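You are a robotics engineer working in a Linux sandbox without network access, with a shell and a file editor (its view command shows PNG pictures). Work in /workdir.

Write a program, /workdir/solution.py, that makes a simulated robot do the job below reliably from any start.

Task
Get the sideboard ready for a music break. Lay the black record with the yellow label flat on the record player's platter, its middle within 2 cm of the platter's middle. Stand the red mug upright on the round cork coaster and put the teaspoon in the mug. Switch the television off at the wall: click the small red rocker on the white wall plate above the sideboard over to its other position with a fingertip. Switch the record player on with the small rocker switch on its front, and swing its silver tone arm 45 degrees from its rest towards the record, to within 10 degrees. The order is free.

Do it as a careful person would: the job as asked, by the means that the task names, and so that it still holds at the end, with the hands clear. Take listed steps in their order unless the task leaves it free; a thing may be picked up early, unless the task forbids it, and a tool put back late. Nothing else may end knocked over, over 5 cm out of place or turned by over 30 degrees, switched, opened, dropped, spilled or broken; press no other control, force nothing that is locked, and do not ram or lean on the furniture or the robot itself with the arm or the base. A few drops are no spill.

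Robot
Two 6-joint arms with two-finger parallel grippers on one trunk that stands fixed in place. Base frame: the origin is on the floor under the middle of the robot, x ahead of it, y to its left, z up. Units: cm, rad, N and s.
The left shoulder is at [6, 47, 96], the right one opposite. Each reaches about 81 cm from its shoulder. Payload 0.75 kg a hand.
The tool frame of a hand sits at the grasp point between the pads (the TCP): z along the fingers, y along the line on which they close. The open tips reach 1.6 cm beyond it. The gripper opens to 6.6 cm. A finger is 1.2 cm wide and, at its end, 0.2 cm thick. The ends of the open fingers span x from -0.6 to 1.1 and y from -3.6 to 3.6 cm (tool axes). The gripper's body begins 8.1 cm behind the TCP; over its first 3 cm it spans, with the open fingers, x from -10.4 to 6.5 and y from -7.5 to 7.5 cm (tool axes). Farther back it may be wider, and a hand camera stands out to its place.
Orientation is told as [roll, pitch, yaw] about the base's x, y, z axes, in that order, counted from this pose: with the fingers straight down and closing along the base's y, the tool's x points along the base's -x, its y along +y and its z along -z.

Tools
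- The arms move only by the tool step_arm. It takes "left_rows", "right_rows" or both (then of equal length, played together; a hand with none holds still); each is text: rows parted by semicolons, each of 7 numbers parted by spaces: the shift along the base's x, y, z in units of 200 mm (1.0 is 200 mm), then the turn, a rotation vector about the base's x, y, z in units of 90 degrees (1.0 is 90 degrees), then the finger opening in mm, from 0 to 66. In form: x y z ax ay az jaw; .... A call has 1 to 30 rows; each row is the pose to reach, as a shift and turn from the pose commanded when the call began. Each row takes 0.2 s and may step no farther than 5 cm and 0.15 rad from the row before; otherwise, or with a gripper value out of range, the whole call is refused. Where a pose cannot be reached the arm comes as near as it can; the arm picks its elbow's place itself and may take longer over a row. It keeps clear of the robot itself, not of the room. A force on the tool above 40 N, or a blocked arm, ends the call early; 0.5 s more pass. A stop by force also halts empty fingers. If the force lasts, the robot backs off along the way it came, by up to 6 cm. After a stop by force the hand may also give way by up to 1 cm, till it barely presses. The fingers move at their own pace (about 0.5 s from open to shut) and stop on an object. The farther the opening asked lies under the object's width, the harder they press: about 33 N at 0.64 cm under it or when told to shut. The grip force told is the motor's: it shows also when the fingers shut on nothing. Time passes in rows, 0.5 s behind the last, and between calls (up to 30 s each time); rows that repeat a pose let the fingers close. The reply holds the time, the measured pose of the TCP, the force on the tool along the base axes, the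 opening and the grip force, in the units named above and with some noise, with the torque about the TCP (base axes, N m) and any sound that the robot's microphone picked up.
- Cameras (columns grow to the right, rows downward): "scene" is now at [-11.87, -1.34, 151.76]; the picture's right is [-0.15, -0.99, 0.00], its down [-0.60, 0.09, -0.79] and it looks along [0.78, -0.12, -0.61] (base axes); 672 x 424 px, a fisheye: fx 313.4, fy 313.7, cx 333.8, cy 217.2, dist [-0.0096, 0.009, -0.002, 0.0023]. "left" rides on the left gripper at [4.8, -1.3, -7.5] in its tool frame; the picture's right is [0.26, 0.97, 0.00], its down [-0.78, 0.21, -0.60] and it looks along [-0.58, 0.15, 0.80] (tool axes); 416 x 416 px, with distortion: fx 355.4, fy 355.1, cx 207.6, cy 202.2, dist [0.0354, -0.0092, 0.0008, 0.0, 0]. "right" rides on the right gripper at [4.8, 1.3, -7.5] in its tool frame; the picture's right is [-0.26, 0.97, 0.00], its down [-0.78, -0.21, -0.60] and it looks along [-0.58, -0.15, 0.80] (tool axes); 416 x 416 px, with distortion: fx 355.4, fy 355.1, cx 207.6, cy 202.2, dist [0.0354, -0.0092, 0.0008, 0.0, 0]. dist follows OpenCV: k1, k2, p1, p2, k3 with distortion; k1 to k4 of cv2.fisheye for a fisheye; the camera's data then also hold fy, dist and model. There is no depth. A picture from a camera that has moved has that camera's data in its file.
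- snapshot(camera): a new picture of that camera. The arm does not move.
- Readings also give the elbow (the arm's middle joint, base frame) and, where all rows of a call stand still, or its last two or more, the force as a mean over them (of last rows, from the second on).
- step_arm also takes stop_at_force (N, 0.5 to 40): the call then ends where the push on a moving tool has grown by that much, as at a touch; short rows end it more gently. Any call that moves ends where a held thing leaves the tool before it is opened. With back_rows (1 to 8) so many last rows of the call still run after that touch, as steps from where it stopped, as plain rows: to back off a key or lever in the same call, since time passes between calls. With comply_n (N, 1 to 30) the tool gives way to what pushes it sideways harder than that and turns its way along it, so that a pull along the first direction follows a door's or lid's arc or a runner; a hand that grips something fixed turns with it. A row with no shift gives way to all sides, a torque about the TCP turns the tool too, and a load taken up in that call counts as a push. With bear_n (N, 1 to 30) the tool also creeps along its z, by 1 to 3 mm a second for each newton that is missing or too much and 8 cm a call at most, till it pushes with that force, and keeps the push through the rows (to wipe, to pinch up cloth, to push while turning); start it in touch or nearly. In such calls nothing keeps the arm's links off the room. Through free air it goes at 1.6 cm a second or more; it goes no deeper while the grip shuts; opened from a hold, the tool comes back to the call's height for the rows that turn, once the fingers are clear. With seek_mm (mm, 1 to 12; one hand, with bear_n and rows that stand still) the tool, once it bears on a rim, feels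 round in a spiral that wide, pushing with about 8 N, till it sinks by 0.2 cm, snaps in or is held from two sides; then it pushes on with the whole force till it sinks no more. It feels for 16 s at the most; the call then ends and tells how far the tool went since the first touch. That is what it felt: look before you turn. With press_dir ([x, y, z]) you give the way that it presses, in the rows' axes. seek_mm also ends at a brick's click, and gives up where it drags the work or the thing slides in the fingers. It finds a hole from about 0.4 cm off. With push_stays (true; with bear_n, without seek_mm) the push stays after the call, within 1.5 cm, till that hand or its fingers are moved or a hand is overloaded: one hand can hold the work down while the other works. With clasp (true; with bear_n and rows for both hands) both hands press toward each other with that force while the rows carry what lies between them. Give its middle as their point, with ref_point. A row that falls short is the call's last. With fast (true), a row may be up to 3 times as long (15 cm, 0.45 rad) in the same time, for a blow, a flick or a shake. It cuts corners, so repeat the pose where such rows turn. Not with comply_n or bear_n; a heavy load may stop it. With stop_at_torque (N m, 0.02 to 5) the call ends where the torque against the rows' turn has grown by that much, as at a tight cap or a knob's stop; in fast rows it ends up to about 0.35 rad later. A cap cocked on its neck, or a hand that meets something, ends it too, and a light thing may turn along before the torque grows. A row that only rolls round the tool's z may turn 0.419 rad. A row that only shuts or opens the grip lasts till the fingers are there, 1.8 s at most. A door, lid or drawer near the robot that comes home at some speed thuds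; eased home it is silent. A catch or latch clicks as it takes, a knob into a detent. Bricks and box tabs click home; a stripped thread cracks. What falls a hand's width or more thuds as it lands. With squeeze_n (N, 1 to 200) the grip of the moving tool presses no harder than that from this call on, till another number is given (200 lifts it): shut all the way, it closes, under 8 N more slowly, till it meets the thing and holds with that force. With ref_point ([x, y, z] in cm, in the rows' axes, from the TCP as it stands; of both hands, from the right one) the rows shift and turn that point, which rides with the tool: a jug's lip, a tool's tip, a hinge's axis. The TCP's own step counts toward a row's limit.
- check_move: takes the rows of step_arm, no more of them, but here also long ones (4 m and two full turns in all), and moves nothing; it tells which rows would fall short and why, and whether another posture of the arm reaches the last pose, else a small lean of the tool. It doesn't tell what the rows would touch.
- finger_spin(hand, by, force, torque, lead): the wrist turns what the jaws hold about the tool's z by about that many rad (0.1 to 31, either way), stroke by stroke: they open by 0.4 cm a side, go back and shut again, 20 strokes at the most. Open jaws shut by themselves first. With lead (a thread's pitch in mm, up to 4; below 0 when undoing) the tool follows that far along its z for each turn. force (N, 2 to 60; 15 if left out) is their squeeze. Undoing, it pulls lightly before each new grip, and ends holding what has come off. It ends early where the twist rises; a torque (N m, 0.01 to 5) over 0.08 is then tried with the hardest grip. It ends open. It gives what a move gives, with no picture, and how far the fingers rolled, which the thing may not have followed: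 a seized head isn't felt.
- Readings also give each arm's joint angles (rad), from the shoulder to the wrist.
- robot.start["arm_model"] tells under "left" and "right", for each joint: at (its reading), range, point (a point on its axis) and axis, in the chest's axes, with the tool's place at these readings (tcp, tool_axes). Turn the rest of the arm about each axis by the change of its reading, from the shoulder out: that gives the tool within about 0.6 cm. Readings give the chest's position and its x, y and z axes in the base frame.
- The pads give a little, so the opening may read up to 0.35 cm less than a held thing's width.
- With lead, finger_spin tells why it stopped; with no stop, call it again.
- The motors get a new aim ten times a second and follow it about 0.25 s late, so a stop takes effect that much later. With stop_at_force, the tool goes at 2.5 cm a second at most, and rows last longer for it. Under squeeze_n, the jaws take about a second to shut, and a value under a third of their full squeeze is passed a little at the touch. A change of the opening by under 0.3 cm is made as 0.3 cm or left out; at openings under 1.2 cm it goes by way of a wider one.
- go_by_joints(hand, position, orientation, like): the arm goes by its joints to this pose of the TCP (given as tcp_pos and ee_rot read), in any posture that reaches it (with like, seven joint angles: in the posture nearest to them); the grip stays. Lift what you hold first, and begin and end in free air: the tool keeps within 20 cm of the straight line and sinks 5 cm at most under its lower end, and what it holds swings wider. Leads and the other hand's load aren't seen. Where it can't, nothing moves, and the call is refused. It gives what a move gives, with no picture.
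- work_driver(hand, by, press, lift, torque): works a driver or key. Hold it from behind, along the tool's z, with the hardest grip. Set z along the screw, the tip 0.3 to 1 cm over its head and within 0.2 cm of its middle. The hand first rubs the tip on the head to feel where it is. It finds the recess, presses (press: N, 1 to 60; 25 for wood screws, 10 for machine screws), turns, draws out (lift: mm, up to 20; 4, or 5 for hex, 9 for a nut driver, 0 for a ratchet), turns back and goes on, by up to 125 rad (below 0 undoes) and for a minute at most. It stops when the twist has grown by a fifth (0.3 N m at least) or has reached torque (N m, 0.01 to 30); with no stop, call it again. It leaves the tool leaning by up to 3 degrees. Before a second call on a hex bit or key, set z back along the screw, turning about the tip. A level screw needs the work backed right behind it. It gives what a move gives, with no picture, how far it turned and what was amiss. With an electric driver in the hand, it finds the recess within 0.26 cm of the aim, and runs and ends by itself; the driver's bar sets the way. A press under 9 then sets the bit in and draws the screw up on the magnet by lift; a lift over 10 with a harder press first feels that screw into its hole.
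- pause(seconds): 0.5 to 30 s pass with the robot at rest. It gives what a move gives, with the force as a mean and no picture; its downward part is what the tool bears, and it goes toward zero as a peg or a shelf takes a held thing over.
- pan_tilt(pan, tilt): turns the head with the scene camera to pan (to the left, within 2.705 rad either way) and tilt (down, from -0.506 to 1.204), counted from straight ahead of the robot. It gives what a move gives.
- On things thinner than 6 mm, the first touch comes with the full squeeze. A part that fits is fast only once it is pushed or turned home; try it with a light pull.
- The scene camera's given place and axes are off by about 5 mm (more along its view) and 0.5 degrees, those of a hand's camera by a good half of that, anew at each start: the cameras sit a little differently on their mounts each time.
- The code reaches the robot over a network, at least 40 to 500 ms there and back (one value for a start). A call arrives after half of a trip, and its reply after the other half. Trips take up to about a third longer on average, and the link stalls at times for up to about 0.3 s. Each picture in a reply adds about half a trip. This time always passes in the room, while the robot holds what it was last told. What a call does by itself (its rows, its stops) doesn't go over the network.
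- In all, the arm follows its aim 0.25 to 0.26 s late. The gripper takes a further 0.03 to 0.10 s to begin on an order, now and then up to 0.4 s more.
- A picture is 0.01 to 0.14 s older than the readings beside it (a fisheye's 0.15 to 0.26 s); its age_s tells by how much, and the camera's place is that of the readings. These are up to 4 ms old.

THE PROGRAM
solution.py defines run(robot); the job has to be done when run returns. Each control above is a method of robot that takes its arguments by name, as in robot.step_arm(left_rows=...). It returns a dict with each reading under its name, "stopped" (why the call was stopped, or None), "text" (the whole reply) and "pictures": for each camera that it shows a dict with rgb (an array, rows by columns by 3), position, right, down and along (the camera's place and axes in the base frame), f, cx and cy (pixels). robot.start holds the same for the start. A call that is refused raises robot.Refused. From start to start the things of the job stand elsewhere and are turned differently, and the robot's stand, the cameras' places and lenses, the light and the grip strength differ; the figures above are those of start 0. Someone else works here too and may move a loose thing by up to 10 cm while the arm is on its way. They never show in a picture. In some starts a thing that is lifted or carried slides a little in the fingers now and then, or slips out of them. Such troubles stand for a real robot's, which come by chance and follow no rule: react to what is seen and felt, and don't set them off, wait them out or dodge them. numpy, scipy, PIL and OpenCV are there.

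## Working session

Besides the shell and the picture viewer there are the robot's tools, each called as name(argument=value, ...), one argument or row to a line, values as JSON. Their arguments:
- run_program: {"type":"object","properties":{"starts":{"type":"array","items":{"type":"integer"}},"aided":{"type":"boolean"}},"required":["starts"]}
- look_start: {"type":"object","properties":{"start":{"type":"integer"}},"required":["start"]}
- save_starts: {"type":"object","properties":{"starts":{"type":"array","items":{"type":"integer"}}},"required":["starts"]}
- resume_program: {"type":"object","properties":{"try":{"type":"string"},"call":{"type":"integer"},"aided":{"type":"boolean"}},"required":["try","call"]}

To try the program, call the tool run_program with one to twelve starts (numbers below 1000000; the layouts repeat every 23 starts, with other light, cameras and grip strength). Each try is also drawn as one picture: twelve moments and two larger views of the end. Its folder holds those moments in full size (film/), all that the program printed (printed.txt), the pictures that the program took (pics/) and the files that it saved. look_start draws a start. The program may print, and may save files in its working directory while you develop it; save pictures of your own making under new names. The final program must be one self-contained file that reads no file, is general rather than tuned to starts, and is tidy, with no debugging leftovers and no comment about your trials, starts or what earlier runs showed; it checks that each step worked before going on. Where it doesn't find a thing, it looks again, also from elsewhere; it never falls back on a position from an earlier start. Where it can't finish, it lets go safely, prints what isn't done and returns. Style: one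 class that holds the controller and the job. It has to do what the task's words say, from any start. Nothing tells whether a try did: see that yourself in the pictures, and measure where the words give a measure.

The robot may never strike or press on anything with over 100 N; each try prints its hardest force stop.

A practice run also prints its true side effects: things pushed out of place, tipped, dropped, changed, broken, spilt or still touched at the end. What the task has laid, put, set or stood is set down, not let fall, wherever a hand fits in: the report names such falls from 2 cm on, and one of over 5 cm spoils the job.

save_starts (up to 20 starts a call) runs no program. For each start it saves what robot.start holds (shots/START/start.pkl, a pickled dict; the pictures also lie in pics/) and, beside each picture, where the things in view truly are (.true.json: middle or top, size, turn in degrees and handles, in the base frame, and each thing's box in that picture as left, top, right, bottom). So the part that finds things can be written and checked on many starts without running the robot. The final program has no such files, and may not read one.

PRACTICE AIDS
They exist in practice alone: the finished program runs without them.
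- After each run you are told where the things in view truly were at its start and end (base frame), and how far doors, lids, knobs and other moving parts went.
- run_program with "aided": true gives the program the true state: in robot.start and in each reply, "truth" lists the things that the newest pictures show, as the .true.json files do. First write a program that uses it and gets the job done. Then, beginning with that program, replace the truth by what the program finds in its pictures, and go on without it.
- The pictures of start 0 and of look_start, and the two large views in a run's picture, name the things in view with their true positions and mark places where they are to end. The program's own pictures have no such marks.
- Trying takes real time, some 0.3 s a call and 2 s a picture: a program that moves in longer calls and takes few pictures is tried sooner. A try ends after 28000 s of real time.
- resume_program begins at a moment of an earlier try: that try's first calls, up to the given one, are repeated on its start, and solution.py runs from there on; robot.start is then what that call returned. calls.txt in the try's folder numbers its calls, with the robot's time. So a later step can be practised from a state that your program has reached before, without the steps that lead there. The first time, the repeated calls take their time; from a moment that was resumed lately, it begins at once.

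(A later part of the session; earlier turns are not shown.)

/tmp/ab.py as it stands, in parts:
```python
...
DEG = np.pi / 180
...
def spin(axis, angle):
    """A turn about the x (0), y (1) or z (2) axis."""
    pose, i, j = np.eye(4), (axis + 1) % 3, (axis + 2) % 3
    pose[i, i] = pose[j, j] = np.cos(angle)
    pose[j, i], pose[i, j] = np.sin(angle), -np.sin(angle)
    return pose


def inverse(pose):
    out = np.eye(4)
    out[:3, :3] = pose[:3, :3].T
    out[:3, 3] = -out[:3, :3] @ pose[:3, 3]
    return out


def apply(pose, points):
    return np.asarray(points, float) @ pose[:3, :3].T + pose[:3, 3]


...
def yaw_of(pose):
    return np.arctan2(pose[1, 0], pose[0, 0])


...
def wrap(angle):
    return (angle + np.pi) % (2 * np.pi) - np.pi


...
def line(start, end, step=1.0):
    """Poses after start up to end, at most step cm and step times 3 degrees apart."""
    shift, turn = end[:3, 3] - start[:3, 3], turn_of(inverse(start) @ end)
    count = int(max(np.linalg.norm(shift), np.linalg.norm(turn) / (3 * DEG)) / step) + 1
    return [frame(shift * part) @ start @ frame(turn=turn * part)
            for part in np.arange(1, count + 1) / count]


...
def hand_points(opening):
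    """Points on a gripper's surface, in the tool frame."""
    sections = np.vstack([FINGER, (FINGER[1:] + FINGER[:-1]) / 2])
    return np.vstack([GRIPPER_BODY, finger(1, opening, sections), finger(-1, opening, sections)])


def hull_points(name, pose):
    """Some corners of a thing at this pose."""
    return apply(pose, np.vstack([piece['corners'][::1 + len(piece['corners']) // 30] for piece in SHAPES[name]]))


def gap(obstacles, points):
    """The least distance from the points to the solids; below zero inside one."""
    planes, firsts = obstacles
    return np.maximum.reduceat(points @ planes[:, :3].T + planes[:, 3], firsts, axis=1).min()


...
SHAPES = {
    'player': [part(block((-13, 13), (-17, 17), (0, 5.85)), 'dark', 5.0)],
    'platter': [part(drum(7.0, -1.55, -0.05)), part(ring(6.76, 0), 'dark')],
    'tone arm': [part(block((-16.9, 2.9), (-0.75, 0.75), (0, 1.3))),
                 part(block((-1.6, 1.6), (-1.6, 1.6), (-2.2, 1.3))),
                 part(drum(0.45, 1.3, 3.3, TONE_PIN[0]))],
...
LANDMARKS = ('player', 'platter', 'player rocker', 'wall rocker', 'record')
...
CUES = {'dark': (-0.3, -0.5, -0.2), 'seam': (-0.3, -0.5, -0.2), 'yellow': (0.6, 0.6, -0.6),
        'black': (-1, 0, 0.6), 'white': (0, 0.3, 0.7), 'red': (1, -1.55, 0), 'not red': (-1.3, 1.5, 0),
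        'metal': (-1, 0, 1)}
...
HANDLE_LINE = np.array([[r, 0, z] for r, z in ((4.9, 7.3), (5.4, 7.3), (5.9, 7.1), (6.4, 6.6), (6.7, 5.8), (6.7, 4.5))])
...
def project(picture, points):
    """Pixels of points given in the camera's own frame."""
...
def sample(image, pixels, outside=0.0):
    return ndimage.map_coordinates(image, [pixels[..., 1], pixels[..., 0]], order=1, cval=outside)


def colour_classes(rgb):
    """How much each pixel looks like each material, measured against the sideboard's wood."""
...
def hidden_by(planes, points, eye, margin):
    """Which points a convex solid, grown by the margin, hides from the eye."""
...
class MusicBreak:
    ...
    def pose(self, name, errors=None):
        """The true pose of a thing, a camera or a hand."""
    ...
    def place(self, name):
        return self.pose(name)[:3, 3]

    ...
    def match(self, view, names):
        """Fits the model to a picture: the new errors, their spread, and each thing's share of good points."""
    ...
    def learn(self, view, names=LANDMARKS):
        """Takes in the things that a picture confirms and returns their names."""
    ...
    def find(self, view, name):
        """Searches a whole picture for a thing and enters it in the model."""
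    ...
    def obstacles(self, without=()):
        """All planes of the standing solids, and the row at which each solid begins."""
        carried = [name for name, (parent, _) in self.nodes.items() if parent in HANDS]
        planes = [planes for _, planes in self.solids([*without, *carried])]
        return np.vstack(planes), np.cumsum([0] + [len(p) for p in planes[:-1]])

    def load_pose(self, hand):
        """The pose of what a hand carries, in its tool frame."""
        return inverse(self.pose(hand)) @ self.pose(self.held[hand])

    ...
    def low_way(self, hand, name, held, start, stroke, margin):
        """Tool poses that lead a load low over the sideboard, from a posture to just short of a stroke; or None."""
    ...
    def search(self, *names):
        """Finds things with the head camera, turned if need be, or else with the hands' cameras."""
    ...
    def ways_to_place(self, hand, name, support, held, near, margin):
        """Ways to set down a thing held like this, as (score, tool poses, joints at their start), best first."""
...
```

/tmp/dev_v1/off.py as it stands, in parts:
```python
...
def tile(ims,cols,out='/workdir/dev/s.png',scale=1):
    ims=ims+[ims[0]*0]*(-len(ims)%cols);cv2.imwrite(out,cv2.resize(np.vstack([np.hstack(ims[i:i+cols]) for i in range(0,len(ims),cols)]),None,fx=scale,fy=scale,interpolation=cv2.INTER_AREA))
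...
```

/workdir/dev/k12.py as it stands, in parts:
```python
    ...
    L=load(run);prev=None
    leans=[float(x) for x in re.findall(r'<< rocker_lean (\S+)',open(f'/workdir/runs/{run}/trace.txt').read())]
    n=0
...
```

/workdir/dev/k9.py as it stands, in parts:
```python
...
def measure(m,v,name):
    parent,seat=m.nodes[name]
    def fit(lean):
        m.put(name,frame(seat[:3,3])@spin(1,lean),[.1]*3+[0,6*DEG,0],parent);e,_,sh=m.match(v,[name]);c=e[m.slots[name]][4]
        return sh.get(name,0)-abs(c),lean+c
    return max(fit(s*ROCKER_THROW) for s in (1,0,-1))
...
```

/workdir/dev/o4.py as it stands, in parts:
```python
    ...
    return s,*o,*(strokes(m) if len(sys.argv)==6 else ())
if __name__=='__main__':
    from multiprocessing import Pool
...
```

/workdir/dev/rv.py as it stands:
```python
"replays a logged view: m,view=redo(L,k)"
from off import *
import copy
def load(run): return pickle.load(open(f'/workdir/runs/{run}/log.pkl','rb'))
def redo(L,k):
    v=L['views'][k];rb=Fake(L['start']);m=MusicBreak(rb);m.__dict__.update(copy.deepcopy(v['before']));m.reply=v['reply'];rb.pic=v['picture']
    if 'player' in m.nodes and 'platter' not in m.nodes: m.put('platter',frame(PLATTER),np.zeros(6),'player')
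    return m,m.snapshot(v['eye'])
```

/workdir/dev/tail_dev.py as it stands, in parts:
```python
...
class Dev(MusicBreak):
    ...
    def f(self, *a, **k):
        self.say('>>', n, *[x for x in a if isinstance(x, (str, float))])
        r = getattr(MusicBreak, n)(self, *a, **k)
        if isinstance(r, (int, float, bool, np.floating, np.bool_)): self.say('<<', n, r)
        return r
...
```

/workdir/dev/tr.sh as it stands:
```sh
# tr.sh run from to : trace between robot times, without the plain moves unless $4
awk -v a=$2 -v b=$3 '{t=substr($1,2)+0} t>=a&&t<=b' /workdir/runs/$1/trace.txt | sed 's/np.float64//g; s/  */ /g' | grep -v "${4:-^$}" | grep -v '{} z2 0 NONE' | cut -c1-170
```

```bash
cd /workdir/dev && export OMP_NUM_THREADS=1 OPENBLAS_NUM_THREADS=1; sh tr.sh 017_start217 0 60 'glide err' | cut -c1-150 | head -50; cat > k29.py <<'E'
from rv import *
L=load(sys.argv[1]);m,v=redo(L,int(sys.argv[2]))
for n in m.nodes: print(n, m.place(n).round(2), round(yaw_of(m.pose(n))/DEG))
E
python3 k29.py 017_start217 21; python3 k21.py 'jar' 017_start217 | head -30; cat k21.py
```

```text
[0] >> search player wall plate record radio
[1] 1 pan_ r [ 34.26 -24.08 106.28] jaw 6.6 F [0.1, 1.8, 1.0] 
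[4] 2 go_b r [ 29.98 -57.12 111.21] jaw 6.6 F [9.0, -1.4, 8.2] 
[6] 3 go_b l [ 30.9 54.82 111.2 ] jaw 6.6 F [10.6, 3.1, 9.3] 
[6] view 0 scene {'player': 1.0, 'platter': 0.8} z2 1 ok
[6] find 0 player True score 0.53 [52.77 12.57 69. ] 0
[6] view 0 scene {'wall rocker': 1.0} z2 1 ok
[6] find 0 wall plate True score 0.00 [ 75.84 -29.01 97.15] 0
[6] view 0 scene {'record': 1.0} z2 14 ok
[6] find 0 record True score 1.00 [ 59.65 -30.39 78.93] 0
[6] find 0 radio True score 0.85 [ 55. -55.5 69. ] 0
[6] view 1 scene {'player': 1.0, 'platter': 0.7, 'player rocker': 1.0, 'wall rocker': 1.0, 'record': 1.0} z2 2 ok
[6] find 1 mug True score 0.97 [ 39. -46.5 69. ] 0
[6] turn 1 red 110.0 0.01
[6] find 1 coaster True score 0.91 [ 63. -12.5 69. ] 0
[6] find 1 spoon True score 0.48 [ 48. -24.5 69. ] -90
[13] 4 go_b l [ 43.42 14.95 101.82] jaw 6.6 F [-18.5, 15.5, -9.6] 
[13] view 3 left {'player': 0.85, 'platter': 1.0, 'player rocker': 0.95} z2 4 ok
[17] 5 go_b l [ 50.37 -11.66 97.23] jaw 6.6 F [-19.4, 20.6, 3.4] 
[17] view 4 left {'record': 1.0} z2 2 ok
[21] 6 go_b l [ 50.26 14.88 103.43] jaw 6.6 F [18.0, -17.6, 4.1] 
[21] view 5 left {'player': 0.94, 'platter': 0.98} z2 2 ok
[25] 7 go_b l [ 30.78 54.74 110.29] jaw 6.6 F [11.8, 2.2, 7.8] 
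[28] 8 go_b r [37.86 -1.01 97.77] jaw 6.6 F [-10.7, -17.5, -4.3] 
[28] view 7 right {'player': 0.87, 'platter': 0.98} z2 1 ok
[32] 9 go_b r [ 52.62 -27.53 106.58] jaw 6.6 F [16.4, 7.0, 4.5] 
[32] view 8 right {'record': 1.0} z2 1 ok
[36] 10 go_b r [ 53.12 -0.76 118.42] jaw 6.6 F [-10.2, -8.5, 4.5] 
[38] 11 go_b r [ 39.32 7.27 101.16] jaw 6.6 F [-8.7, -21.0, -4.6] 
[38] view 9 right {'player': 0.96, 'platter': 0.98, 'player rocker': 0.95, 'record': 1.0} z2 3 ok
[38] >> lay_record
[38] >> inspect record
[41] 12 go_b r [ 58.48 -24.98 99.18] jaw 6.6 F [-0.6, -0.1, -7.0] 
[41] view 10 right {'record': 1.0} z2 7 ok
[41] find 10 record True score 0.99 [ 60.17 -30.39 78.5 ] 0
[41] >> pick record right
[50] 13 go_b r [ 50.02 -23.64 87.44] jaw 6.6 F [2.9, 2.0, 5.3] 
[51] 14 go_b r [ 47.8 -23.39 81.9 ] jaw 6.6 F [3.3, 3.6, 3.9] 
[51] view 11 right {'record': 0.98} z2 2 ok
[53] 15 step r [ 47.73 -23.49 82.14] jaw 4.0 F [0.3, -1.0, 4.9] 
[55] 16 step r [ 49.65 -24.31 78.72] jaw 4.0 F [-7.9, -8.2, 8.7] 
[57] 17 step r [ 53.01 -26.16 78.87] jaw 4.0 F [-8.9, -8.1, 9.1] 
[58] 18 step r [ 53.07 -26.21 78.83] jaw 4.0 F [-7.7, -8.6, 9.8] 
[60] 19 step r [ 53.03 -26.27 78.78] jaw 0.09 F [-7.0, -7.5, 9.2] 
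room [0. 0. 0.] 0
stand [ 0.    0.   -0.11] 0
scene camera [-12.91  -1.71 150.11] -98
right camera [ 33.39 -39.74  84.91] 7
left camera [ 24.25  51.58 115.32] 125
player [52.22 12.45 69.  ] 0
platter [52.19 16.45 76.4 ] 0
tone arm [60.81  0.51 77.  ] 0
player rocker [38.87  0.32 72.4 ] 0
wall plate [ 76.49 -28.96  96.56] 0
wall rocker [ 76.49 -28.96  96.56] 0
jar [ 60.17 -30.39  78.5 ] 0
radio [ 55.  -55.5  69. ] 0
spoon [ 48.  -24.5  69. ] -90
record [51.63 16.32 76.69] 0
coaster [ 62.67 -12.45  69.  ] 0
mug [ 38.38 -45.81  71.84] 51
017_start217
from rv import *
name=sys.argv[1]
for run in sys.argv[2:]:
    L=load(run);last=None;out=[]
    for i,(c,k,r) in enumerate([(0,0,L['start'])]+L['log']):
        for T in r.get('truth',[]):
            if T.get('name')==name:
                p=np.array(T['centre'])
                if last is None or np.linalg.norm(p-last)>.6: out.append(f"{i}@{r['t']:.0f} {p}");last=p
    print(run,*out[:14],sep='; ')
```

```bash
cd /workdir/dev && export OMP_NUM_THREADS=1 OPENBLAS_NUM_THREADS=1; python3 k21.py 'jar candle' 017_start217; cat > k30.py <<'E'
from rv import *
L=load(sys.argv[1]);m,v=redo(L,int(sys.argv[2]));h=v['eye'];n=m.held[h];m.learn(v,LANDMARKS+(n,));held=m.load_pose(h)
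ways=m.ways_to_place(h,n,sys.argv[3],held,m.joints[h],.4);print(len(ways))
for w in ways[:12]:
    way=m.low_way(h,n,held,m.joints[h],w[1],.4)
    if way: break
ob=m.obstacles([x for x in m.nodes if x!='jar'])
last=m.pose(h)
for g in way:
    for p in line(last,g,2):
        print(p[:3,3].round(1),(p@held)[:3,3].round(1),'hand %.1f mug %.1f'%(gap(ob,apply(p,hand_points(1.0))),gap(ob,hull_points(n,p@held))), '*' if np.allclose(p,g) else '')
    last=g
E
python3 k30.py 017_start217 21 coaster; python3 - <<'E'
import pickle,json
L=pickle.load(open('/workdir/runs/017_start217/log.pkl','rb'))
for T in L['start']['truth']: print({k:v for k,v in T.items() if k not in('box',)})
E
```

```text
017_start217; 0@0 [ 60.  -31.   73.5]; 49@138 [ 62.2 -29.2  73.5]; 50@143 [ 64.  -27.8  73.5]; 70@205 [ 64.5 -27.4  73.5]
3
[ 36.  -45.8  80.2] [ 39.1 -44.3  72.5] hand 16.6 mug 13.9 
[ 37.2 -44.6  80.2] [ 40.1 -42.9  72.5] hand 15.1 mug 12.4 *
[ 38.3 -43.4  80.2] [ 41.1 -41.5  72.5] hand 13.5 mug 11.1 
[ 39.4 -42.1  80.2] [ 42.1 -40.1  72.5] hand 12.0 mug 10.0 *
[ 40.5 -40.8  80.1] [ 43.1 -38.7  72.5] hand 10.5 mug 9.0 
[ 41.6 -39.6  80.1] [ 44.1 -37.3  72.5] hand 10.3 mug 8.2 *
[ 42.7 -38.3  80.1] [ 45.1 -35.9  72.5] hand 10.3 mug 7.6 
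[ 43.8 -37.   80.1] [ 46.1 -34.5  72.5] hand 9.2 mug 6.5 *
[ 45.  -35.7  80.1] [ 47.1 -33.   72.5] hand 7.8 mug 5.4 
[ 46.1 -34.4  80.1] [ 48.1 -31.6  72.5] hand 7.2 mug 4.2 *
[ 47.3 -33.1  80.1] [ 49.1 -30.2  72.5] hand 6.7 mug 3.0 
[ 48.4 -31.8  80.1] [ 50.1 -28.8  72.5] hand 5.8 mug 2.0 *
[ 49.6 -30.5  80.1] [ 51.1 -27.4  72.5] hand 5.1 mug 1.6 
[ 50.7 -29.2  80.1] [ 52.1 -26.   72.5] hand 4.1 mug 1.3 *
[ 51.9 -27.8  80.1] [ 53.1 -24.6  72.5] hand 3.4 mug 1.0 
[ 53.1 -26.5  80.1] [ 54.1 -23.2  72.5] hand 2.9 mug 1.4 *
[ 54.2 -25.1  80.1] [ 55.1 -21.8  72.5] hand 2.5 mug 2.3 
[ 55.4 -23.8  80.1] [ 56.1 -20.4  72.5] hand 2.7 mug 2.7 *
[ 56.6 -22.4  80.1] [ 57.1 -19.   72.5] hand 3.1 mug 3.7 
[ 57.8 -21.   80.1] [ 58.1 -17.6  72.5] hand 3.9 mug 4.9 *
[ 58.2 -20.5  80.1] [ 58.4 -17.1  72.5] hand 4.1 mug 5.4 *
[ 59.3 -19.5  80.1] [ 59.4 -16.   72.4] hand 4.8 mug 6.5 
[ 60.4 -18.4  80. ] [ 60.3 -15.   72.4] hand 5.5 mug 7.6 *
[ 61.8 -17.2  79.9] [ 61.5 -13.7  72.3] hand 5.6 mug 8.7 
[ 63.1 -15.9  79.8] [ 62.7 -12.4  72.2] hand 6.2 mug 10.0 *
[ 63.1 -15.9  79.8] [ 62.7 -12.4  72.2] hand 6.2 mug 10.0 *
{'name': 'sea songs record', 'centre': [60.0, -31.0, 78.1], 'size': [17.2, 17.2, 0.2], 'yaw': 90.0, 'tilt': 0, 'foot_top_z': [78.0, 78.2]}
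{'name': 'record player platter', 'top': [52.4, 16.0, 76.4], 'size': [5.0, 5.0], 'yaw': 90.0}
{'name': 'red mug', 'centre': [38.3, -47.8, 73.5], 'size': [11.3, 8.0, 9.0], 'yaw': -85.0, 'tilt': 0, 'foot_top_z': [69.0, 78.0], 'handles': [[38.7, -52.8, 73.9]]}
{'name': 'cork coaster', 'centre': [62.8, -12.9, 69.3], 'size': [9.4, 9.4, 0.6], 'yaw': -135.0, 'tilt': 0, 'foot_top_z': [69.0, 69.6]}
{'name': 'teaspoon', 'centre': [47.6, -24.4, 69.3], 'size': [2.4, 13.0, 0.7], 'yaw': 179.0, 'tilt': 0, 'foot_top_z': [69.0, 69.7]}
{'name': 'record player switch', 'centre': [38.9, 0.0, 72.4], 'handles': [[38.5, 0.0, 72.5]], 'moves': 'turns', 'axis': [0.0, -1.0, 0.0], 'pivot': [39.0, 0.0, 72.4], 'now': -12.0, 'shut_open': [-12.0, 12.0]}
{'name': 'tone arm', 'centre': [50.9, 0.0, 77.7], 'handles': [[45.4, 0.0, 79.3]], 'moves': 'turns', 'axis': [0.0, 0.0, -1.0], 'pivot': [60.9, 0.0, 77.0], 'now': 0.0, 'shut_open': [0.0, 55.0]}
{'name': 'platter', 'centre': [52.4, 16.0, 75.8], 'moves': 'turns', 'axis': [0.0, 0.0, 1.0], 'pivot': [52.4, 16.0, 75.2], 'now': 0.0, 'shut_open': [0.0, 360.0]}
{'name': 'record player', 'centre': [52.4, 12.0, 72.9], 'size': [34.0, 26.0, 7.8], 'yaw': -90.0, 'tilt': 0, 'foot_top_z': [69.0, 76.8]}
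{'name': 'jar candle', 'centre': [60.0, -31.0, 73.5], 'size': [8.0, 8.0, 9.0], 'yaw': 90.0, 'tilt': 0, 'foot_top_z': [69.0, 78.0]}
```

```bash
cd /workdir/dev && export OMP_NUM_THREADS=1 OPENBLAS_NUM_THREADS=1; python3 vw.py 017_start217 3 1 19 20 21; grep -h "turn .* red" ../runs/017_start*/trace.txt | awk '{printf "%s/%s/%s ", $3,$5,$6}'; cat vw.py
```

```text
1/0.0/0.05 17/355.0/0.30 22/355.0/0.22 23/355.0/0.24 29/110.0/0.11 34/355.0/0.23 35/105.0/0.11 1/195.0/0.09 19/195.0/0.06 26/265.0/0.18 28/260.0/0.18 30/265.0/0.29 32/265.0/0.25 34/125.0/0.06 39/210.0/0.25 40/210.0/0.23 47/210.0/0.20 52/210.0/0.18 53/210.0/0.23 1/205.0/0.09 19/270.0/0.10 24/305.0/0.25 25/305.0/0.23 31/305.0/0.24 36/305.0/0.24 37/305.0/0.25 1/220.0/0.13 19/270.0/0.22 24/325.0/0.28 25/325.0/0.28 33/325.0/0.25 38/325.0/0.26 39/325.0/0.16 1/185.0/0.02 17/230.0/0.11 22/325.0/0.21 23/320.0/0.21 29/320.0/0.19 34/320.0/0.18 35/320.0/0.19 1/230.0/0.06 19/0.0/0.24 21/70.0/0.06 22/0.0/0.12 27/10.0/0.23 28/10.0/0.26 34/10.0/0.21 39/10.0/0.23 40/10.0/0.27 1/90.0/0.06 19/145.0/0.11 24/205.0/0.25 25/205.0/0.30 31/200.0/0.29 36/200.0/0.28 37/200.0/0.28 1/110.0/0.01 19/50.0/0.03 24/50.0/0.03 29/345.0/0.11 30/345.0/0.09 37/345.0/0.21 42/345.0/0.13 43/345.0/0.11 1/265.0/0.08 17/265.0/0.11 22/15.0/0.16 23/15.0/0.16 39/15.0/0.17 44/15.0/0.11 49/35.0/0.23 50/35.0/0.11 1/190.0/0.12 19/195.0/0.16 24/230.0/0.20 25/230.0/0.11 31/230.0/0.23 38/230.0/0.18 39/230.0/0.12 1/190.0/0.11 17/190.0/0.18 22/275.0/0.26 23/275.0/0.28 28/275.0/0.27 29/275.0/0.20 36/275.0/0.15 41/275.0/0.24 42/275.0/0.18 1/100.0/0.07 19/185.0/0.17 25/340.0/0.14 30/35.0/0.29 31/35.0/0.28 38/35.0/0.30 44/35.0/0.24 49/35.0/0.15 50/35.0/0.30 "vw.py run cols scale views..: draws the last fit of each logged view"
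from off import *
L=pickle.load(open(f'/workdir/runs/{sys.argv[1]}/log.pkl','rb'));ims=[]
for k in map(int,sys.argv[4:]):
    v=L['views'][k];w={'picture':v['picture']}
    if v['fits']: w['fit']=v['fits'][-1]['fit']
    im=draw(w,float(sys.argv[3]));cv2.putText(im,str(k),(4,18),0,.6,(0,255,255),2);ims.append(im)
H=max(i.shape[0] for i in ims);W=max(i.shape[1] for i in ims)
tile([np.pad(i,((0,H-i.shape[0]),(0,W-i.shape[1]),(0,0))) for i in ims],int(sys.argv[2]))
```

View /workdir/dev/s.png

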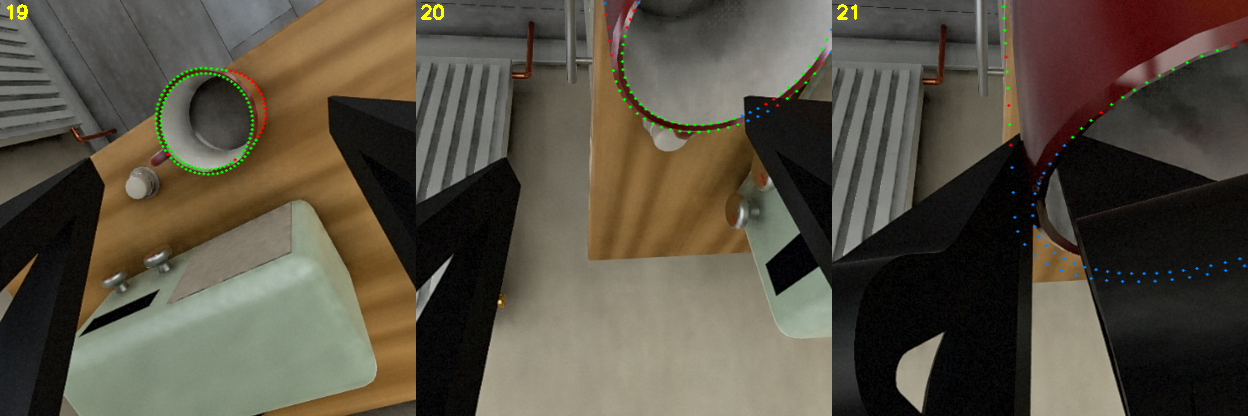

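```bash
cd /workdir/dev && export OMP_NUM_THREADS=1 OPENBLAS_NUM_THREADS=1; ls ../runs; nproc; cat > h1.py <<'E'
"collects mug views with the true handle direction"
from rv import *
import re,glob,os
from multiprocessing import Pool
def one(run):
    out=[]
    try: L=load(run)
    except Exception as e: return out
    if 'truth' not in L['start']: return out
    tr=open(f'/workdir/runs/{run}/trace.txt').read().split('\n');call=0
    for l in tr:
        g=re.match(r'\[\d+\]\s+(\d+) (step|go_b|pan_)',l)
        if g: call=int(g[1])
        g=re.search(r'turn (\d+) red',l)
        if not g: continue
        k=int(g[1])
        if call>=len(L['log']): continue
        T=[t for t in L['log'][call][2].get('truth',[]) if t['name']=='red mug']
        if not T: continue
        try:
            m,v=redo(L,k)
            m.learn(v,[n for n in LANDMARKS])
            if not m.find(v,'mug'): continue
        except Exception as e: print(run,k,repr(e));continue
        out.append(dict(run=run,k=k,yaw=T[0]['yaw'],eye=v['eye'],pose=m.pose('mug'),cam=m.pose(v['camera']),picture=v['picture'],free=v['free']>.99))
    return out
runs=sorted(os.path.basename(p) for p in glob.glob('/workdir/runs/01[2-7]_*'))
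with Pool(4) as p: D=sum(p.map(one,runs),[])
print(len(D));pickle.dump(D,open('handles.pkl','wb'))
E
time python3 h1.py
```

```text
003_start0
004_start0
005_start0
005_start23
005_start46
006_start3
006_start4
006_start5
006_start8
007_start3
008_start3
009_start0
009_start1
009_start2
009_start6
010_start0
010_start1
010_start17
011_start17
011_start2
012_start17
013_start17
014_start118
014_start119
014_start122
014_start124
014_start127
014_start136
015_start200
015_start201
015_start202
015_start203
015_start204
015_start205
015_start206
015_start207
015_start208
015_start209
015_start210
015_start211
016_start201
016_start207
016_start209
016_start210
017_start118
017_start202
017_start212
017_start213
017_start214
017_start215
017_start216
017_start217
017_start218
017_start219
017_start220
017_start232
1
234
real	0m48.633s
user	1m27.463s
sys	0m3.268s
```

```bash
cd /workdir/dev && export OMP_NUM_THREADS=1 OPENBLAS_NUM_THREADS=1; cat > h2.py <<'E'
from off import *
D=pickle.load(open('handles.pkl','rb'))
body=SHAPES['mug'][0]
def prep(d):
    rgb=cv2.GaussianBlur(d['picture']['rgb'].astype(np.float32),(0,0),.7);level=max(np.percentile(rgb.mean(-1),75),50)
    d['red']=rgb@np.float32(CUES['red'])/level;d['cl']=colour_classes(rgb);d['rgb']=rgb;d['fr']=d['free'].astype(np.float32)
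def turn(d,img,points,beside=(),measure=np.mean,cap=.5):
    pose=d['pose'];eye=d['cam'][:3,3];yaws=np.arange(0,360,5)
    def shown(points,yaw):
        world=apply(pose@spin(2,yaw*DEG),points);px=project(d['picture'],apply(inverse(d['cam']),world))
        seen=(sample(d['fr'],px)>.99)&~hidden_by(body['planes']@inverse(pose),2*world-eye,eye,.3)
        return np.where(seen,np.minimum(sample(img,px),cap),np.nan)
    s=[measure(np.nan_to_num(shown(points,y)-np.max([shown(b,y) for b in beside] or [0],0))) for y in yaws]
    return ndimage.gaussian_filter1d(s,1)
def report(name,f):
    for kind in ('scene','hand'):
        rows=[]
        for d in D:
            if (d['eye']=='scene')!=(kind=='scene'): continue
            s=f(d);e=abs(wrap((5*np.argmax(s)-d['yaw'])*DEG))/DEG;rows.append((e,s.max(),d['run'][4:].replace('start',''),d['k']))
        bad=[r for r in rows if r[0]>20];good=np.array([r[1] for r in rows if r[0]<=20])
        print(name,kind,len(rows),'bad',len(bad),'good scores',np.percentile(good,[0,3,10,50]).round(2),'err50/95',np.percentile([r[0] for r in rows if r[0]<=20],[50,95]).round(0),[f'{r[2]}/{r[3]}:{r[0]:.0f}:{r[1]:.2f}' for r in bad] if kind=='hand' else '')
for d in D: prep(d)
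if __name__=='__main__':
    sides=lambda w:[HANDLE_LINE+(0,s,0) for s in(-w,w)]
    report('now',lambda d:turn(d,d['red'],HANDLE_LINE))
    report('red sides',lambda d:turn(d,d['red'],HANDLE_LINE,sides(1.6)))
    report('covered sides',lambda d:turn(d,d['cl']['covered']/2,HANDLE_LINE,sides(1.6)))
    report('ruby',lambda d:turn(d,d['cl']['red']/2,HANDLE_LINE))
    report('ruby sides',lambda d:turn(d,d['cl']['red']/2,HANDLE_LINE,sides(1.6)))
E
time python3 h2.py
```

```text
now scene 42 bad 26 good scores [0.02 0.03 0.05 0.08] err50/95 [2. 8.] 
now hand 192 bad 11 good scores [0.06 0.08 0.11 0.21] err50/95 [2. 4.] ['209/60:76:0.12', '209/68:76:0.10', '210/30:76:0.10', '210/37:71:0.09', '211/34:152:0.12', '201/23:27:0.00', '118/29:114:0.11', '118/35:109:0.11', '202/34:136:0.06', '217/19:135:0.03', '217/24:134:0.03']
red sides scene 42 bad 29 good scores [0.   0.   0.   0.01] err50/95 [ 4. 11.] 
red sides hand 192 bad 8 good scores [0.02 0.06 0.09 0.14] err50/95 [1. 4.] ['210/30:81:0.03', '210/37:71:0.03', '211/34:152:0.03', '201/23:98:0.06', '118/29:76:0.03', '118/35:81:0.05', '212/19:154:0.04', '217/19:170:0.02']
covered sides scene 42 bad 33 good scores [0.   0.   0.   0.03] err50/95 [ 7. 15.] 
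covered sides hand 192 bad 62 good scores [0.01 0.07 0.16 0.26] err50/95 [2. 4.] ['201/52:110:0.28', '201/74:125:0.30', '202/23:25:0.20', '202/24:25:0.17', '202/30:25:0.23', '203/22:42:0.23', '203/27:37:0.31', '203/75:41:0.24', '203/76:26:0.24', '205/23:61:0.01', '205/24:44:0.00', '205/33:104:0.23', '206/42:47:0.17', '207/18:30:0.14', '209/16:81:0.17', '210/30:81:0.31', '210/38:84:0.00', '211/23:152:0.27', '211/34:152:0.24', '201/23:38:0.00', '201/61:21:0.16', '201/66:116:0.28', '201/67:116:0.28', '207/29:148:0.29', '207/30:148:0.27', '207/36:43:0.26', '207/41:43:0.28', '207/42:148:0.31', '209/17:81:0.15', '209/22:173:0.11', '209/47:77:0.26', '209/55:77:0.27', '210/26:64:0.35', '210/32:169:0.21', '202/26:174:0.00', '202/28:41:0.02', '202/32:99:0.00', '202/34:99:0.00', '202/39:34:0.23', '202/40:39:0.19', '202/52:69:0.27', '202/53:124:0.20', '212/37:32:0.17', '213/24:63:0.26', '213/25:53:0.10', '213/33:53:0.12', '213/38:27:0.19', '214/29:37:0.39', '214/34:37:0.39', '214/35:52:0.25', '215/22:94:0.08', '215/34:97:0.23', '215/39:68:0.27', '216/19:154:0.08', '217/37:55:0.35', '217/43:55:0.23', '218/44:36:0.26', '219/31:140:0.29', '219/38:155:0.32', '219/39:160:0.27', '232/19:81:0.22', '232/44:86:0.27']
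ruby scene 42 bad 22 good scores [0.   0.   0.   0.06] err50/95 [ 6. 16.] 
ruby hand 192 bad 3 good scores [0.   0.09 0.13 0.21] err50/95 [1. 4.] ['210/37:99:0.00', '211/34:77:0.00', '201/23:38:0.00']
ruby sides scene 42 bad 28 good scores [0.   0.   0.   0.01] err50/95 [ 6. 15.] 
ruby sides hand 192 bad 3 good scores [0.   0.07 0.1  0.19] err50/95 [1. 3.] ['210/37:99:0.00', '211/34:77:0.00', '201/23:38:0.00']
real	0m51.783s
user	0m48.076s
sys	0m3.504s
```

```bash
cd /workdir/dev && export OMP_NUM_THREADS=1 OPENBLAS_NUM_THREADS=1; cat > h3.py <<'E'
from h2 import *
rows=[]
for d in D:
    if d['eye']=='scene': continue
    s=turn(d,d['cl']['red']/2,HANDLE_LINE);e=abs(wrap((5*np.argmax(s)-d['yaw'])*DEG))/DEG
    k=np.arange(72);far=abs(wrap((5*k-d['yaw'])*DEG))>35*DEG
    rows.append((s.max(),e,s[far].max(),d))
rows.sort(key=lambda r:r[0])
print([f'{r[0]:.2f}/{r[1]:.0f}' for r in rows[:16]]);print('worst false',sorted([round(r[2],2) for r in rows])[-10:])
ims=[]
for r in rows[:8]:
    d=r[3];im=np.ascontiguousarray(d['picture']['rgb'][...,::-1]).copy()
    px=project(d['picture'],apply(inverse(d['cam']),apply(d['pose']@spin(2,d['yaw']*DEG),HANDLE_LINE)))
    for p in px: cv2.circle(im,tuple(np.int32(p)),1,(0,255,0),-1)
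    cv2.putText(im,f"{d['run']} {d['k']} {r[0]:.2f}",(4,18),0,.6,(0,255,255),2);ims.append(cv2.resize(im,None,fx=.8,fy=.8))
tile(ims,4)
E
python3 h3.py
```

```text
['0.00/1', '0.00/77', '0.00/38', '0.00/4', '0.00/4', '0.00/99', '0.07/1', '0.08/11', '0.08/1', '0.09/1', '0.10/1', '0.10/0', '0.10/1', '0.11/1', '0.12/2', '0.12/3']
worst false [np.float64(0.01), np.float64(0.01), np.float64(0.02), np.float64(0.02), np.float64(0.03), np.float64(0.03), np.float64(0.04), np.float64(0.06), np.float64(0.07), np.float64(0.1)]
```

View /workdir/dev/s.png

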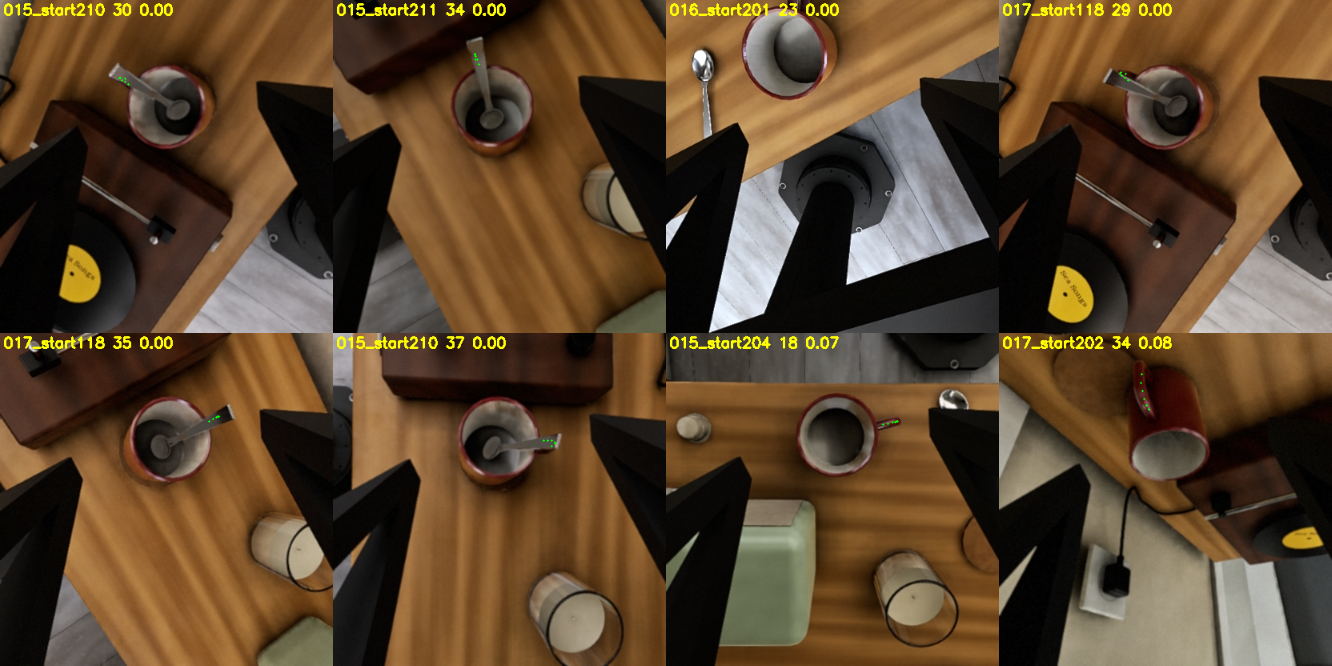

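```bash
cd /workdir/dev && export OMP_NUM_THREADS=1 OPENBLAS_NUM_THREADS=1; sh tr.sh 017_start218 85 330 'glide err\|go_b\|match' | cut -c1-130 | head -120; python3 k21.py 'red mug' 017_start218 017_start202
```

```text
[88] view 15 left {'player': 0.96} z2 1 ok
[88] view 15 left {'record': 0.93} z2 1 ok
[88] find 15 record True score 0.98 [51.8 16.25 76.99] 0
[88] << lay_record True
[88] >> stand_mug
[88] >> inspect coaster
[94] view 16 right {'coaster': 0.9} z2 2 ok
[94] find 16 coaster True score 0.84 [ 65.56 -12.86 69. ] 0
[94] >> inspect mug
[98] view 17 right {'mug': 0.13} z2 9 NONE
[98] view 17 right {'mug': 0.94} z2 2 ok
[98] find 17 mug True score 0.26 [ 37.76 -45.34 69. ] 0
[98] turn 17 red 265.0 0.11
[98] >> pick mug right
[105] view 18 right {'mug': 0.79} z2 1 ok
[107] 37 step r [ 35.1 -41.6 83.31] jaw 3.6 F [5.2, 1.3, 4.3] 
[108] 38 step r [ 34.8 -43.44 80.45] jaw 3.6 F [3.5, 3.1, 5.1] 
[110] 39 step r [ 34.64 -43.93 77.43] jaw 3.6 F [2.2, 2.3, 5.3] 
[111] 40 step r [ 34.64 -43.91 77.34] jaw 3.6 F [0.8, 1.6, 3.5] 
[113] 41 step r [ 34.63 -43.92 77.33] jaw 0.76 F [3.6, 1.7, 3.6] 
[114] 42 step r [ 34.43 -43.95 80.03] jaw 0.76 F [10.6, 5.2, -14.0] 
[114] >> holds right
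[114] view 19 right {'mug': 0.91} z2 0 ok
[114] << holds True
[114] >> set_down mug coaster right
[123] 43 step r [ 44.83 -19.56 79.77] jaw 0.74 F [-11.0, -13.8, 2.9] 
[129] 44 step r [ 64.82 -16.38 80.62] jaw 0.74 F [1.6, 1.5, -10.1] 
[129] >> holds right
[129] view 20 right {'mug': 0.88} z2 1 ok
[129] << holds True
[129] view 21 scene {'player': 0.98, 'player rocker': 1.0, 'wall rocker': 1.0, 'record': 0.85} z2 6 ok
[133] 45 step r [ 64.96 -16.33 78.36] jaw 0.74 F [-2.2, -2.6, 2.5] 
[134] 46 step r [ 65.15 -16.42 78.87] jaw 0.74 F [16.7, 11.9, -13.5] 
[136] 47 step r [ 65.32 -16.36 78.09] jaw 0.73 F [-22.9, -14.9, 8.7] 
[138] 48 step r [ 65.41 -16.36 78.14] jaw 3.43 F [6.2, 2.9, 0.6] 
[140] 49 step r [ 63.82 -16.31 86.74] jaw 3.43 F [22.3, 16.1, -5.3] 
[142] 50 step r [ 63.67 -16.28 86.76] jaw 6.59 F [22.6, 16.5, -4.9] 
[142] >> stand_mug
[142] >> inspect mug
[143] view 22 right {'mug': 0.81} z2 6 ok
[143] find 22 mug True score 0.25 [ 66.8 -12.81 69.6 ] 0
[143] turn 22 red 15.0 0.16
[143] view 22 right {'coaster': 0.0} z2 0 NONE
[143] view 22 right {'coaster': 0.09} z2 1 NONE
[143] view 22 right {'coaster': 0.06} z2 1 NONE
[143] find 22 coaster False score 0.24
[143] << stand_mug True
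[143] >> put_spoon_in
[143] >> inspect mug
[150] view 23 right {'mug': 0.79} z2 4 ok
[150] find 23 mug True score 0.30 [ 66.73 -12.79 69.6 ] 0
[150] turn 23 red 15.0 0.16
[150] >> inspect spoon
[153] view 24 right {'spoon': 0.04} z2 5 NONE
[153] view 24 right {'spoon': 0.03} z2 0 NONE
[153] view 24 right {'spoon': 0.13} z2 2 NONE
[153] find 24 spoon False score 0.14
[153] >> search spoon
[156] 54 pan_ r [ 59.92 -28.76 90.26] jaw 6.59 F [18.1, 6.5, -1.9] 
[159] view 25 scene {'player': 1.0, 'player rocker': 1.0, 'wall rocker': 1.0, 'record': 0.88} z2 2 ok
[159] find 25 spoon True score 0.26 [ 43. -60.5 69. ] 128
[163] view 26 right {'spoon': 0.3} z2 2 NONE
[163] view 26 right {'spoon': 0.19} z2 0 NONE
[163] find 26 spoon False score 0.17
[163] >> search spoon
[166] 57 pan_ r [ 34.7 -55.75 87.84] jaw 6.59 F [0.5, -0.5, 6.3] 
[168] view 27 scene {'player': 1.0, 'player rocker': 1.0, 'wall rocker': 1.0, 'record': 0.88} z2 1 ok
[168] find 27 spoon True score 0.25 [ 60.5 -28. 69. ] -105
[173] view 28 right {'spoon': 0.22} z2 15 NONE
[173] view 28 right {'spoon': 0.28} z2 8 NONE
[173] find 28 spoon False score 0.15
[173] >> search spoon
[176] 60 pan_ r [ 51.09 -27.89 87.9 ] jaw 6.59 F [-11.9, -5.5, 2.1] 
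[179] view 29 scene {'player': 1.0, 'player rocker': 1.0, 'wall rocker': 1.0, 'record': 0.92} z2 1 ok
[179] find 29 spoon True score 0.24 [ 38. -56.5 69. ] -30
[182] view 30 right {'spoon': 0.19} z2 1 NONE
[182] view 30 right {'spoon': 0.19} z2 1 NONE
[182] find 30 spoon False score 0.17
[182] >> search spoon
[186] 63 pan_ r [ 34.54 -59.42 89.74] jaw 6.59 F [-9.1, 4.0, 1.0] 
[188] view 31 scene {'player': 1.0, 'player rocker': 1.0, 'wall rocker': 1.0, 'record': 0.95} z2 1 ok
[188] find 31 spoon False score 0.00
[191] 65 pan_ r [ 30.56 -56.68 111.21] jaw 6.59 F [9.1, -3.4, 5.0] 
[191] view 32 scene {'player': 0.98, 'player rocker': 1.0, 'wall rocker': 1.0, 'record': 0.95} z2 1 ok
[191] find 32 spoon True score 0.39 [ 39. -26.5 69. ] -52
[195] view 33 right {'spoon': 0.73} z2 2 ok
[195] find 33 spoon True score 0.73 [ 38.75 -26.49 69. ] -55
[195] >> pick spoon right
[204] view 34 right {'spoon': 0.91} z2 1 ok
[206] 68 step r [ 35.77 -22.2 75.59] jaw 3.21 F [0.9, -1.0, 3.5] 
[208] 69 step r [ 36.26 -22.56 72.02] jaw 3.21 F [-8.5, -7.0, 6.4] 
[210] 70 step r [ 36.39 -22.68 70.65] jaw 3.22 F [-7.9, -7.0, 10.2] 
[211] 71 step r [ 36.41 -22.67 70.65] jaw 3.25 F [-4.5, -4.6, 7.9] 
[212] 72 step r [ 36.37 -22.69 70.65] jaw 1.08 F [-4.7, -4.2, 6.4] 
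[213] 73 step r [ 36.14 -22.79 73.36] jaw 1.08 F [9.8, 8.0, -10.3] 
[213] >> holds right
[213] view 35 right {'spoon': 0.95} z2 0 ok
[213] << holds True
[213] >> set_down spoon mug right
[223] 74 step r [ 56.86 -11.34 80.54] jaw 1.08 F [-22.1, -10.7, 4.2] 
[228] 75 step r [ 60.62 -14.79 92.97] jaw 1.08 F [20.4, 8.1, -5.8] 
[228] >> holds right
[228] view 36 right {'spoon': 0.1} z2 0 NONE
[228] view 37 scene {'player': 0.98, 'player rocker': 1.0, 'record': 0.98, 'spoon': 0.35} z2 0 ok
[228] << holds True
[228] view 38 scene {'player': 0.98, 'player rocker': 1.0, 'record': 0.97, 'spoon': 0.38} z2 0 ok
[234] 76 step r [ 67.08 -12.01 86.37] jaw 1.08 F [6.2, 1.5, 4.3] 
[237] 77 step r [ 66.88 -11.98 80.79] jaw 1.08 F [-20.9, -8.8, 7.8] 
[239] 78 step r [ 66.89 -11.99 80.78] jaw 2.58 F [-2.4, 0.1, 1.5] 
[243] 79 step r [ 64.23 -16.93 86.44] jaw 2.58 F [20.0, 7.0, -8.9] 
[245] 80 step r [ 64.16 -16.98 86.38] jaw 6.58 F [-4.9, -1.4, 0.6] 
[245] >> put_spoon_in
[245] >> inspect mug
[249] view 39 right {'mug': 0.72} z2 4 ok
[249] find 39 mug True score 0.21 [ 66.64 -13.05 69.6 ] 0
[249] turn 39 red 15.0 0.17
[249] turn 39 grey 44.0 0.50
[249] << put_spoon_in True
[249] >> rocker_lean wall rocker
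[254] view 40 right {'wall rocker': 0.83} z2 9 ok
017_start218; 0@0 [ 37.5 -47.3  73.5]; 42@114 [ 37.2 -47.4  76.2]; 43@123 [ 48.6 -18.3  75.9]; 44@129 [ 66.5 -12.9  76.8]; 45@133 [ 66.8 -12.9  74.5]; 46@134 [ 67.  -13.   75.1]; 47@136 [ 67.2 -12.9  74.4]; 107@310 [ 67.4 -13.6  74.2]; 108@312 [ 67.  -13.6  75.8]; 109@313 [ 67.4 -13.3  77.1]; 110@318 [ 66.8 -13.3  77.4]; 111@322 [ 66.5 -13.   75.6]; 112@323 [ 66.6 -12.9  76.4]; 113@325 [ 66.5 -12.9  74.9]
017_start202; 0@0 [ 40.8 -42.4  73.5]; 39@123 [ 43.4 -36.2  73.5]; 42@128 [ 44.2 -35.7  73.6]; 43@130 [ 43.9 -35.7  76.1]; 44@139 [ 50.3 -14.   75.6]; 45@143 [ 60.6 -16.6  76.8]; 47@149 [ 60.2 -16.7  74.3]; 48@151 [ 61.  -16.2  75.8]; 49@152 [ 61.3 -16.3  75.2]; 51@156 [ 61.3 -15.8  73.9]; 69@208 [ 60.7 -15.8  75.3]; 70@210 [ 60.8 -15.6  76.2]; 71@217 [ 65.5 -20.9  76.8]; 72@221 [ 64.8 -20.9  74.8]
```

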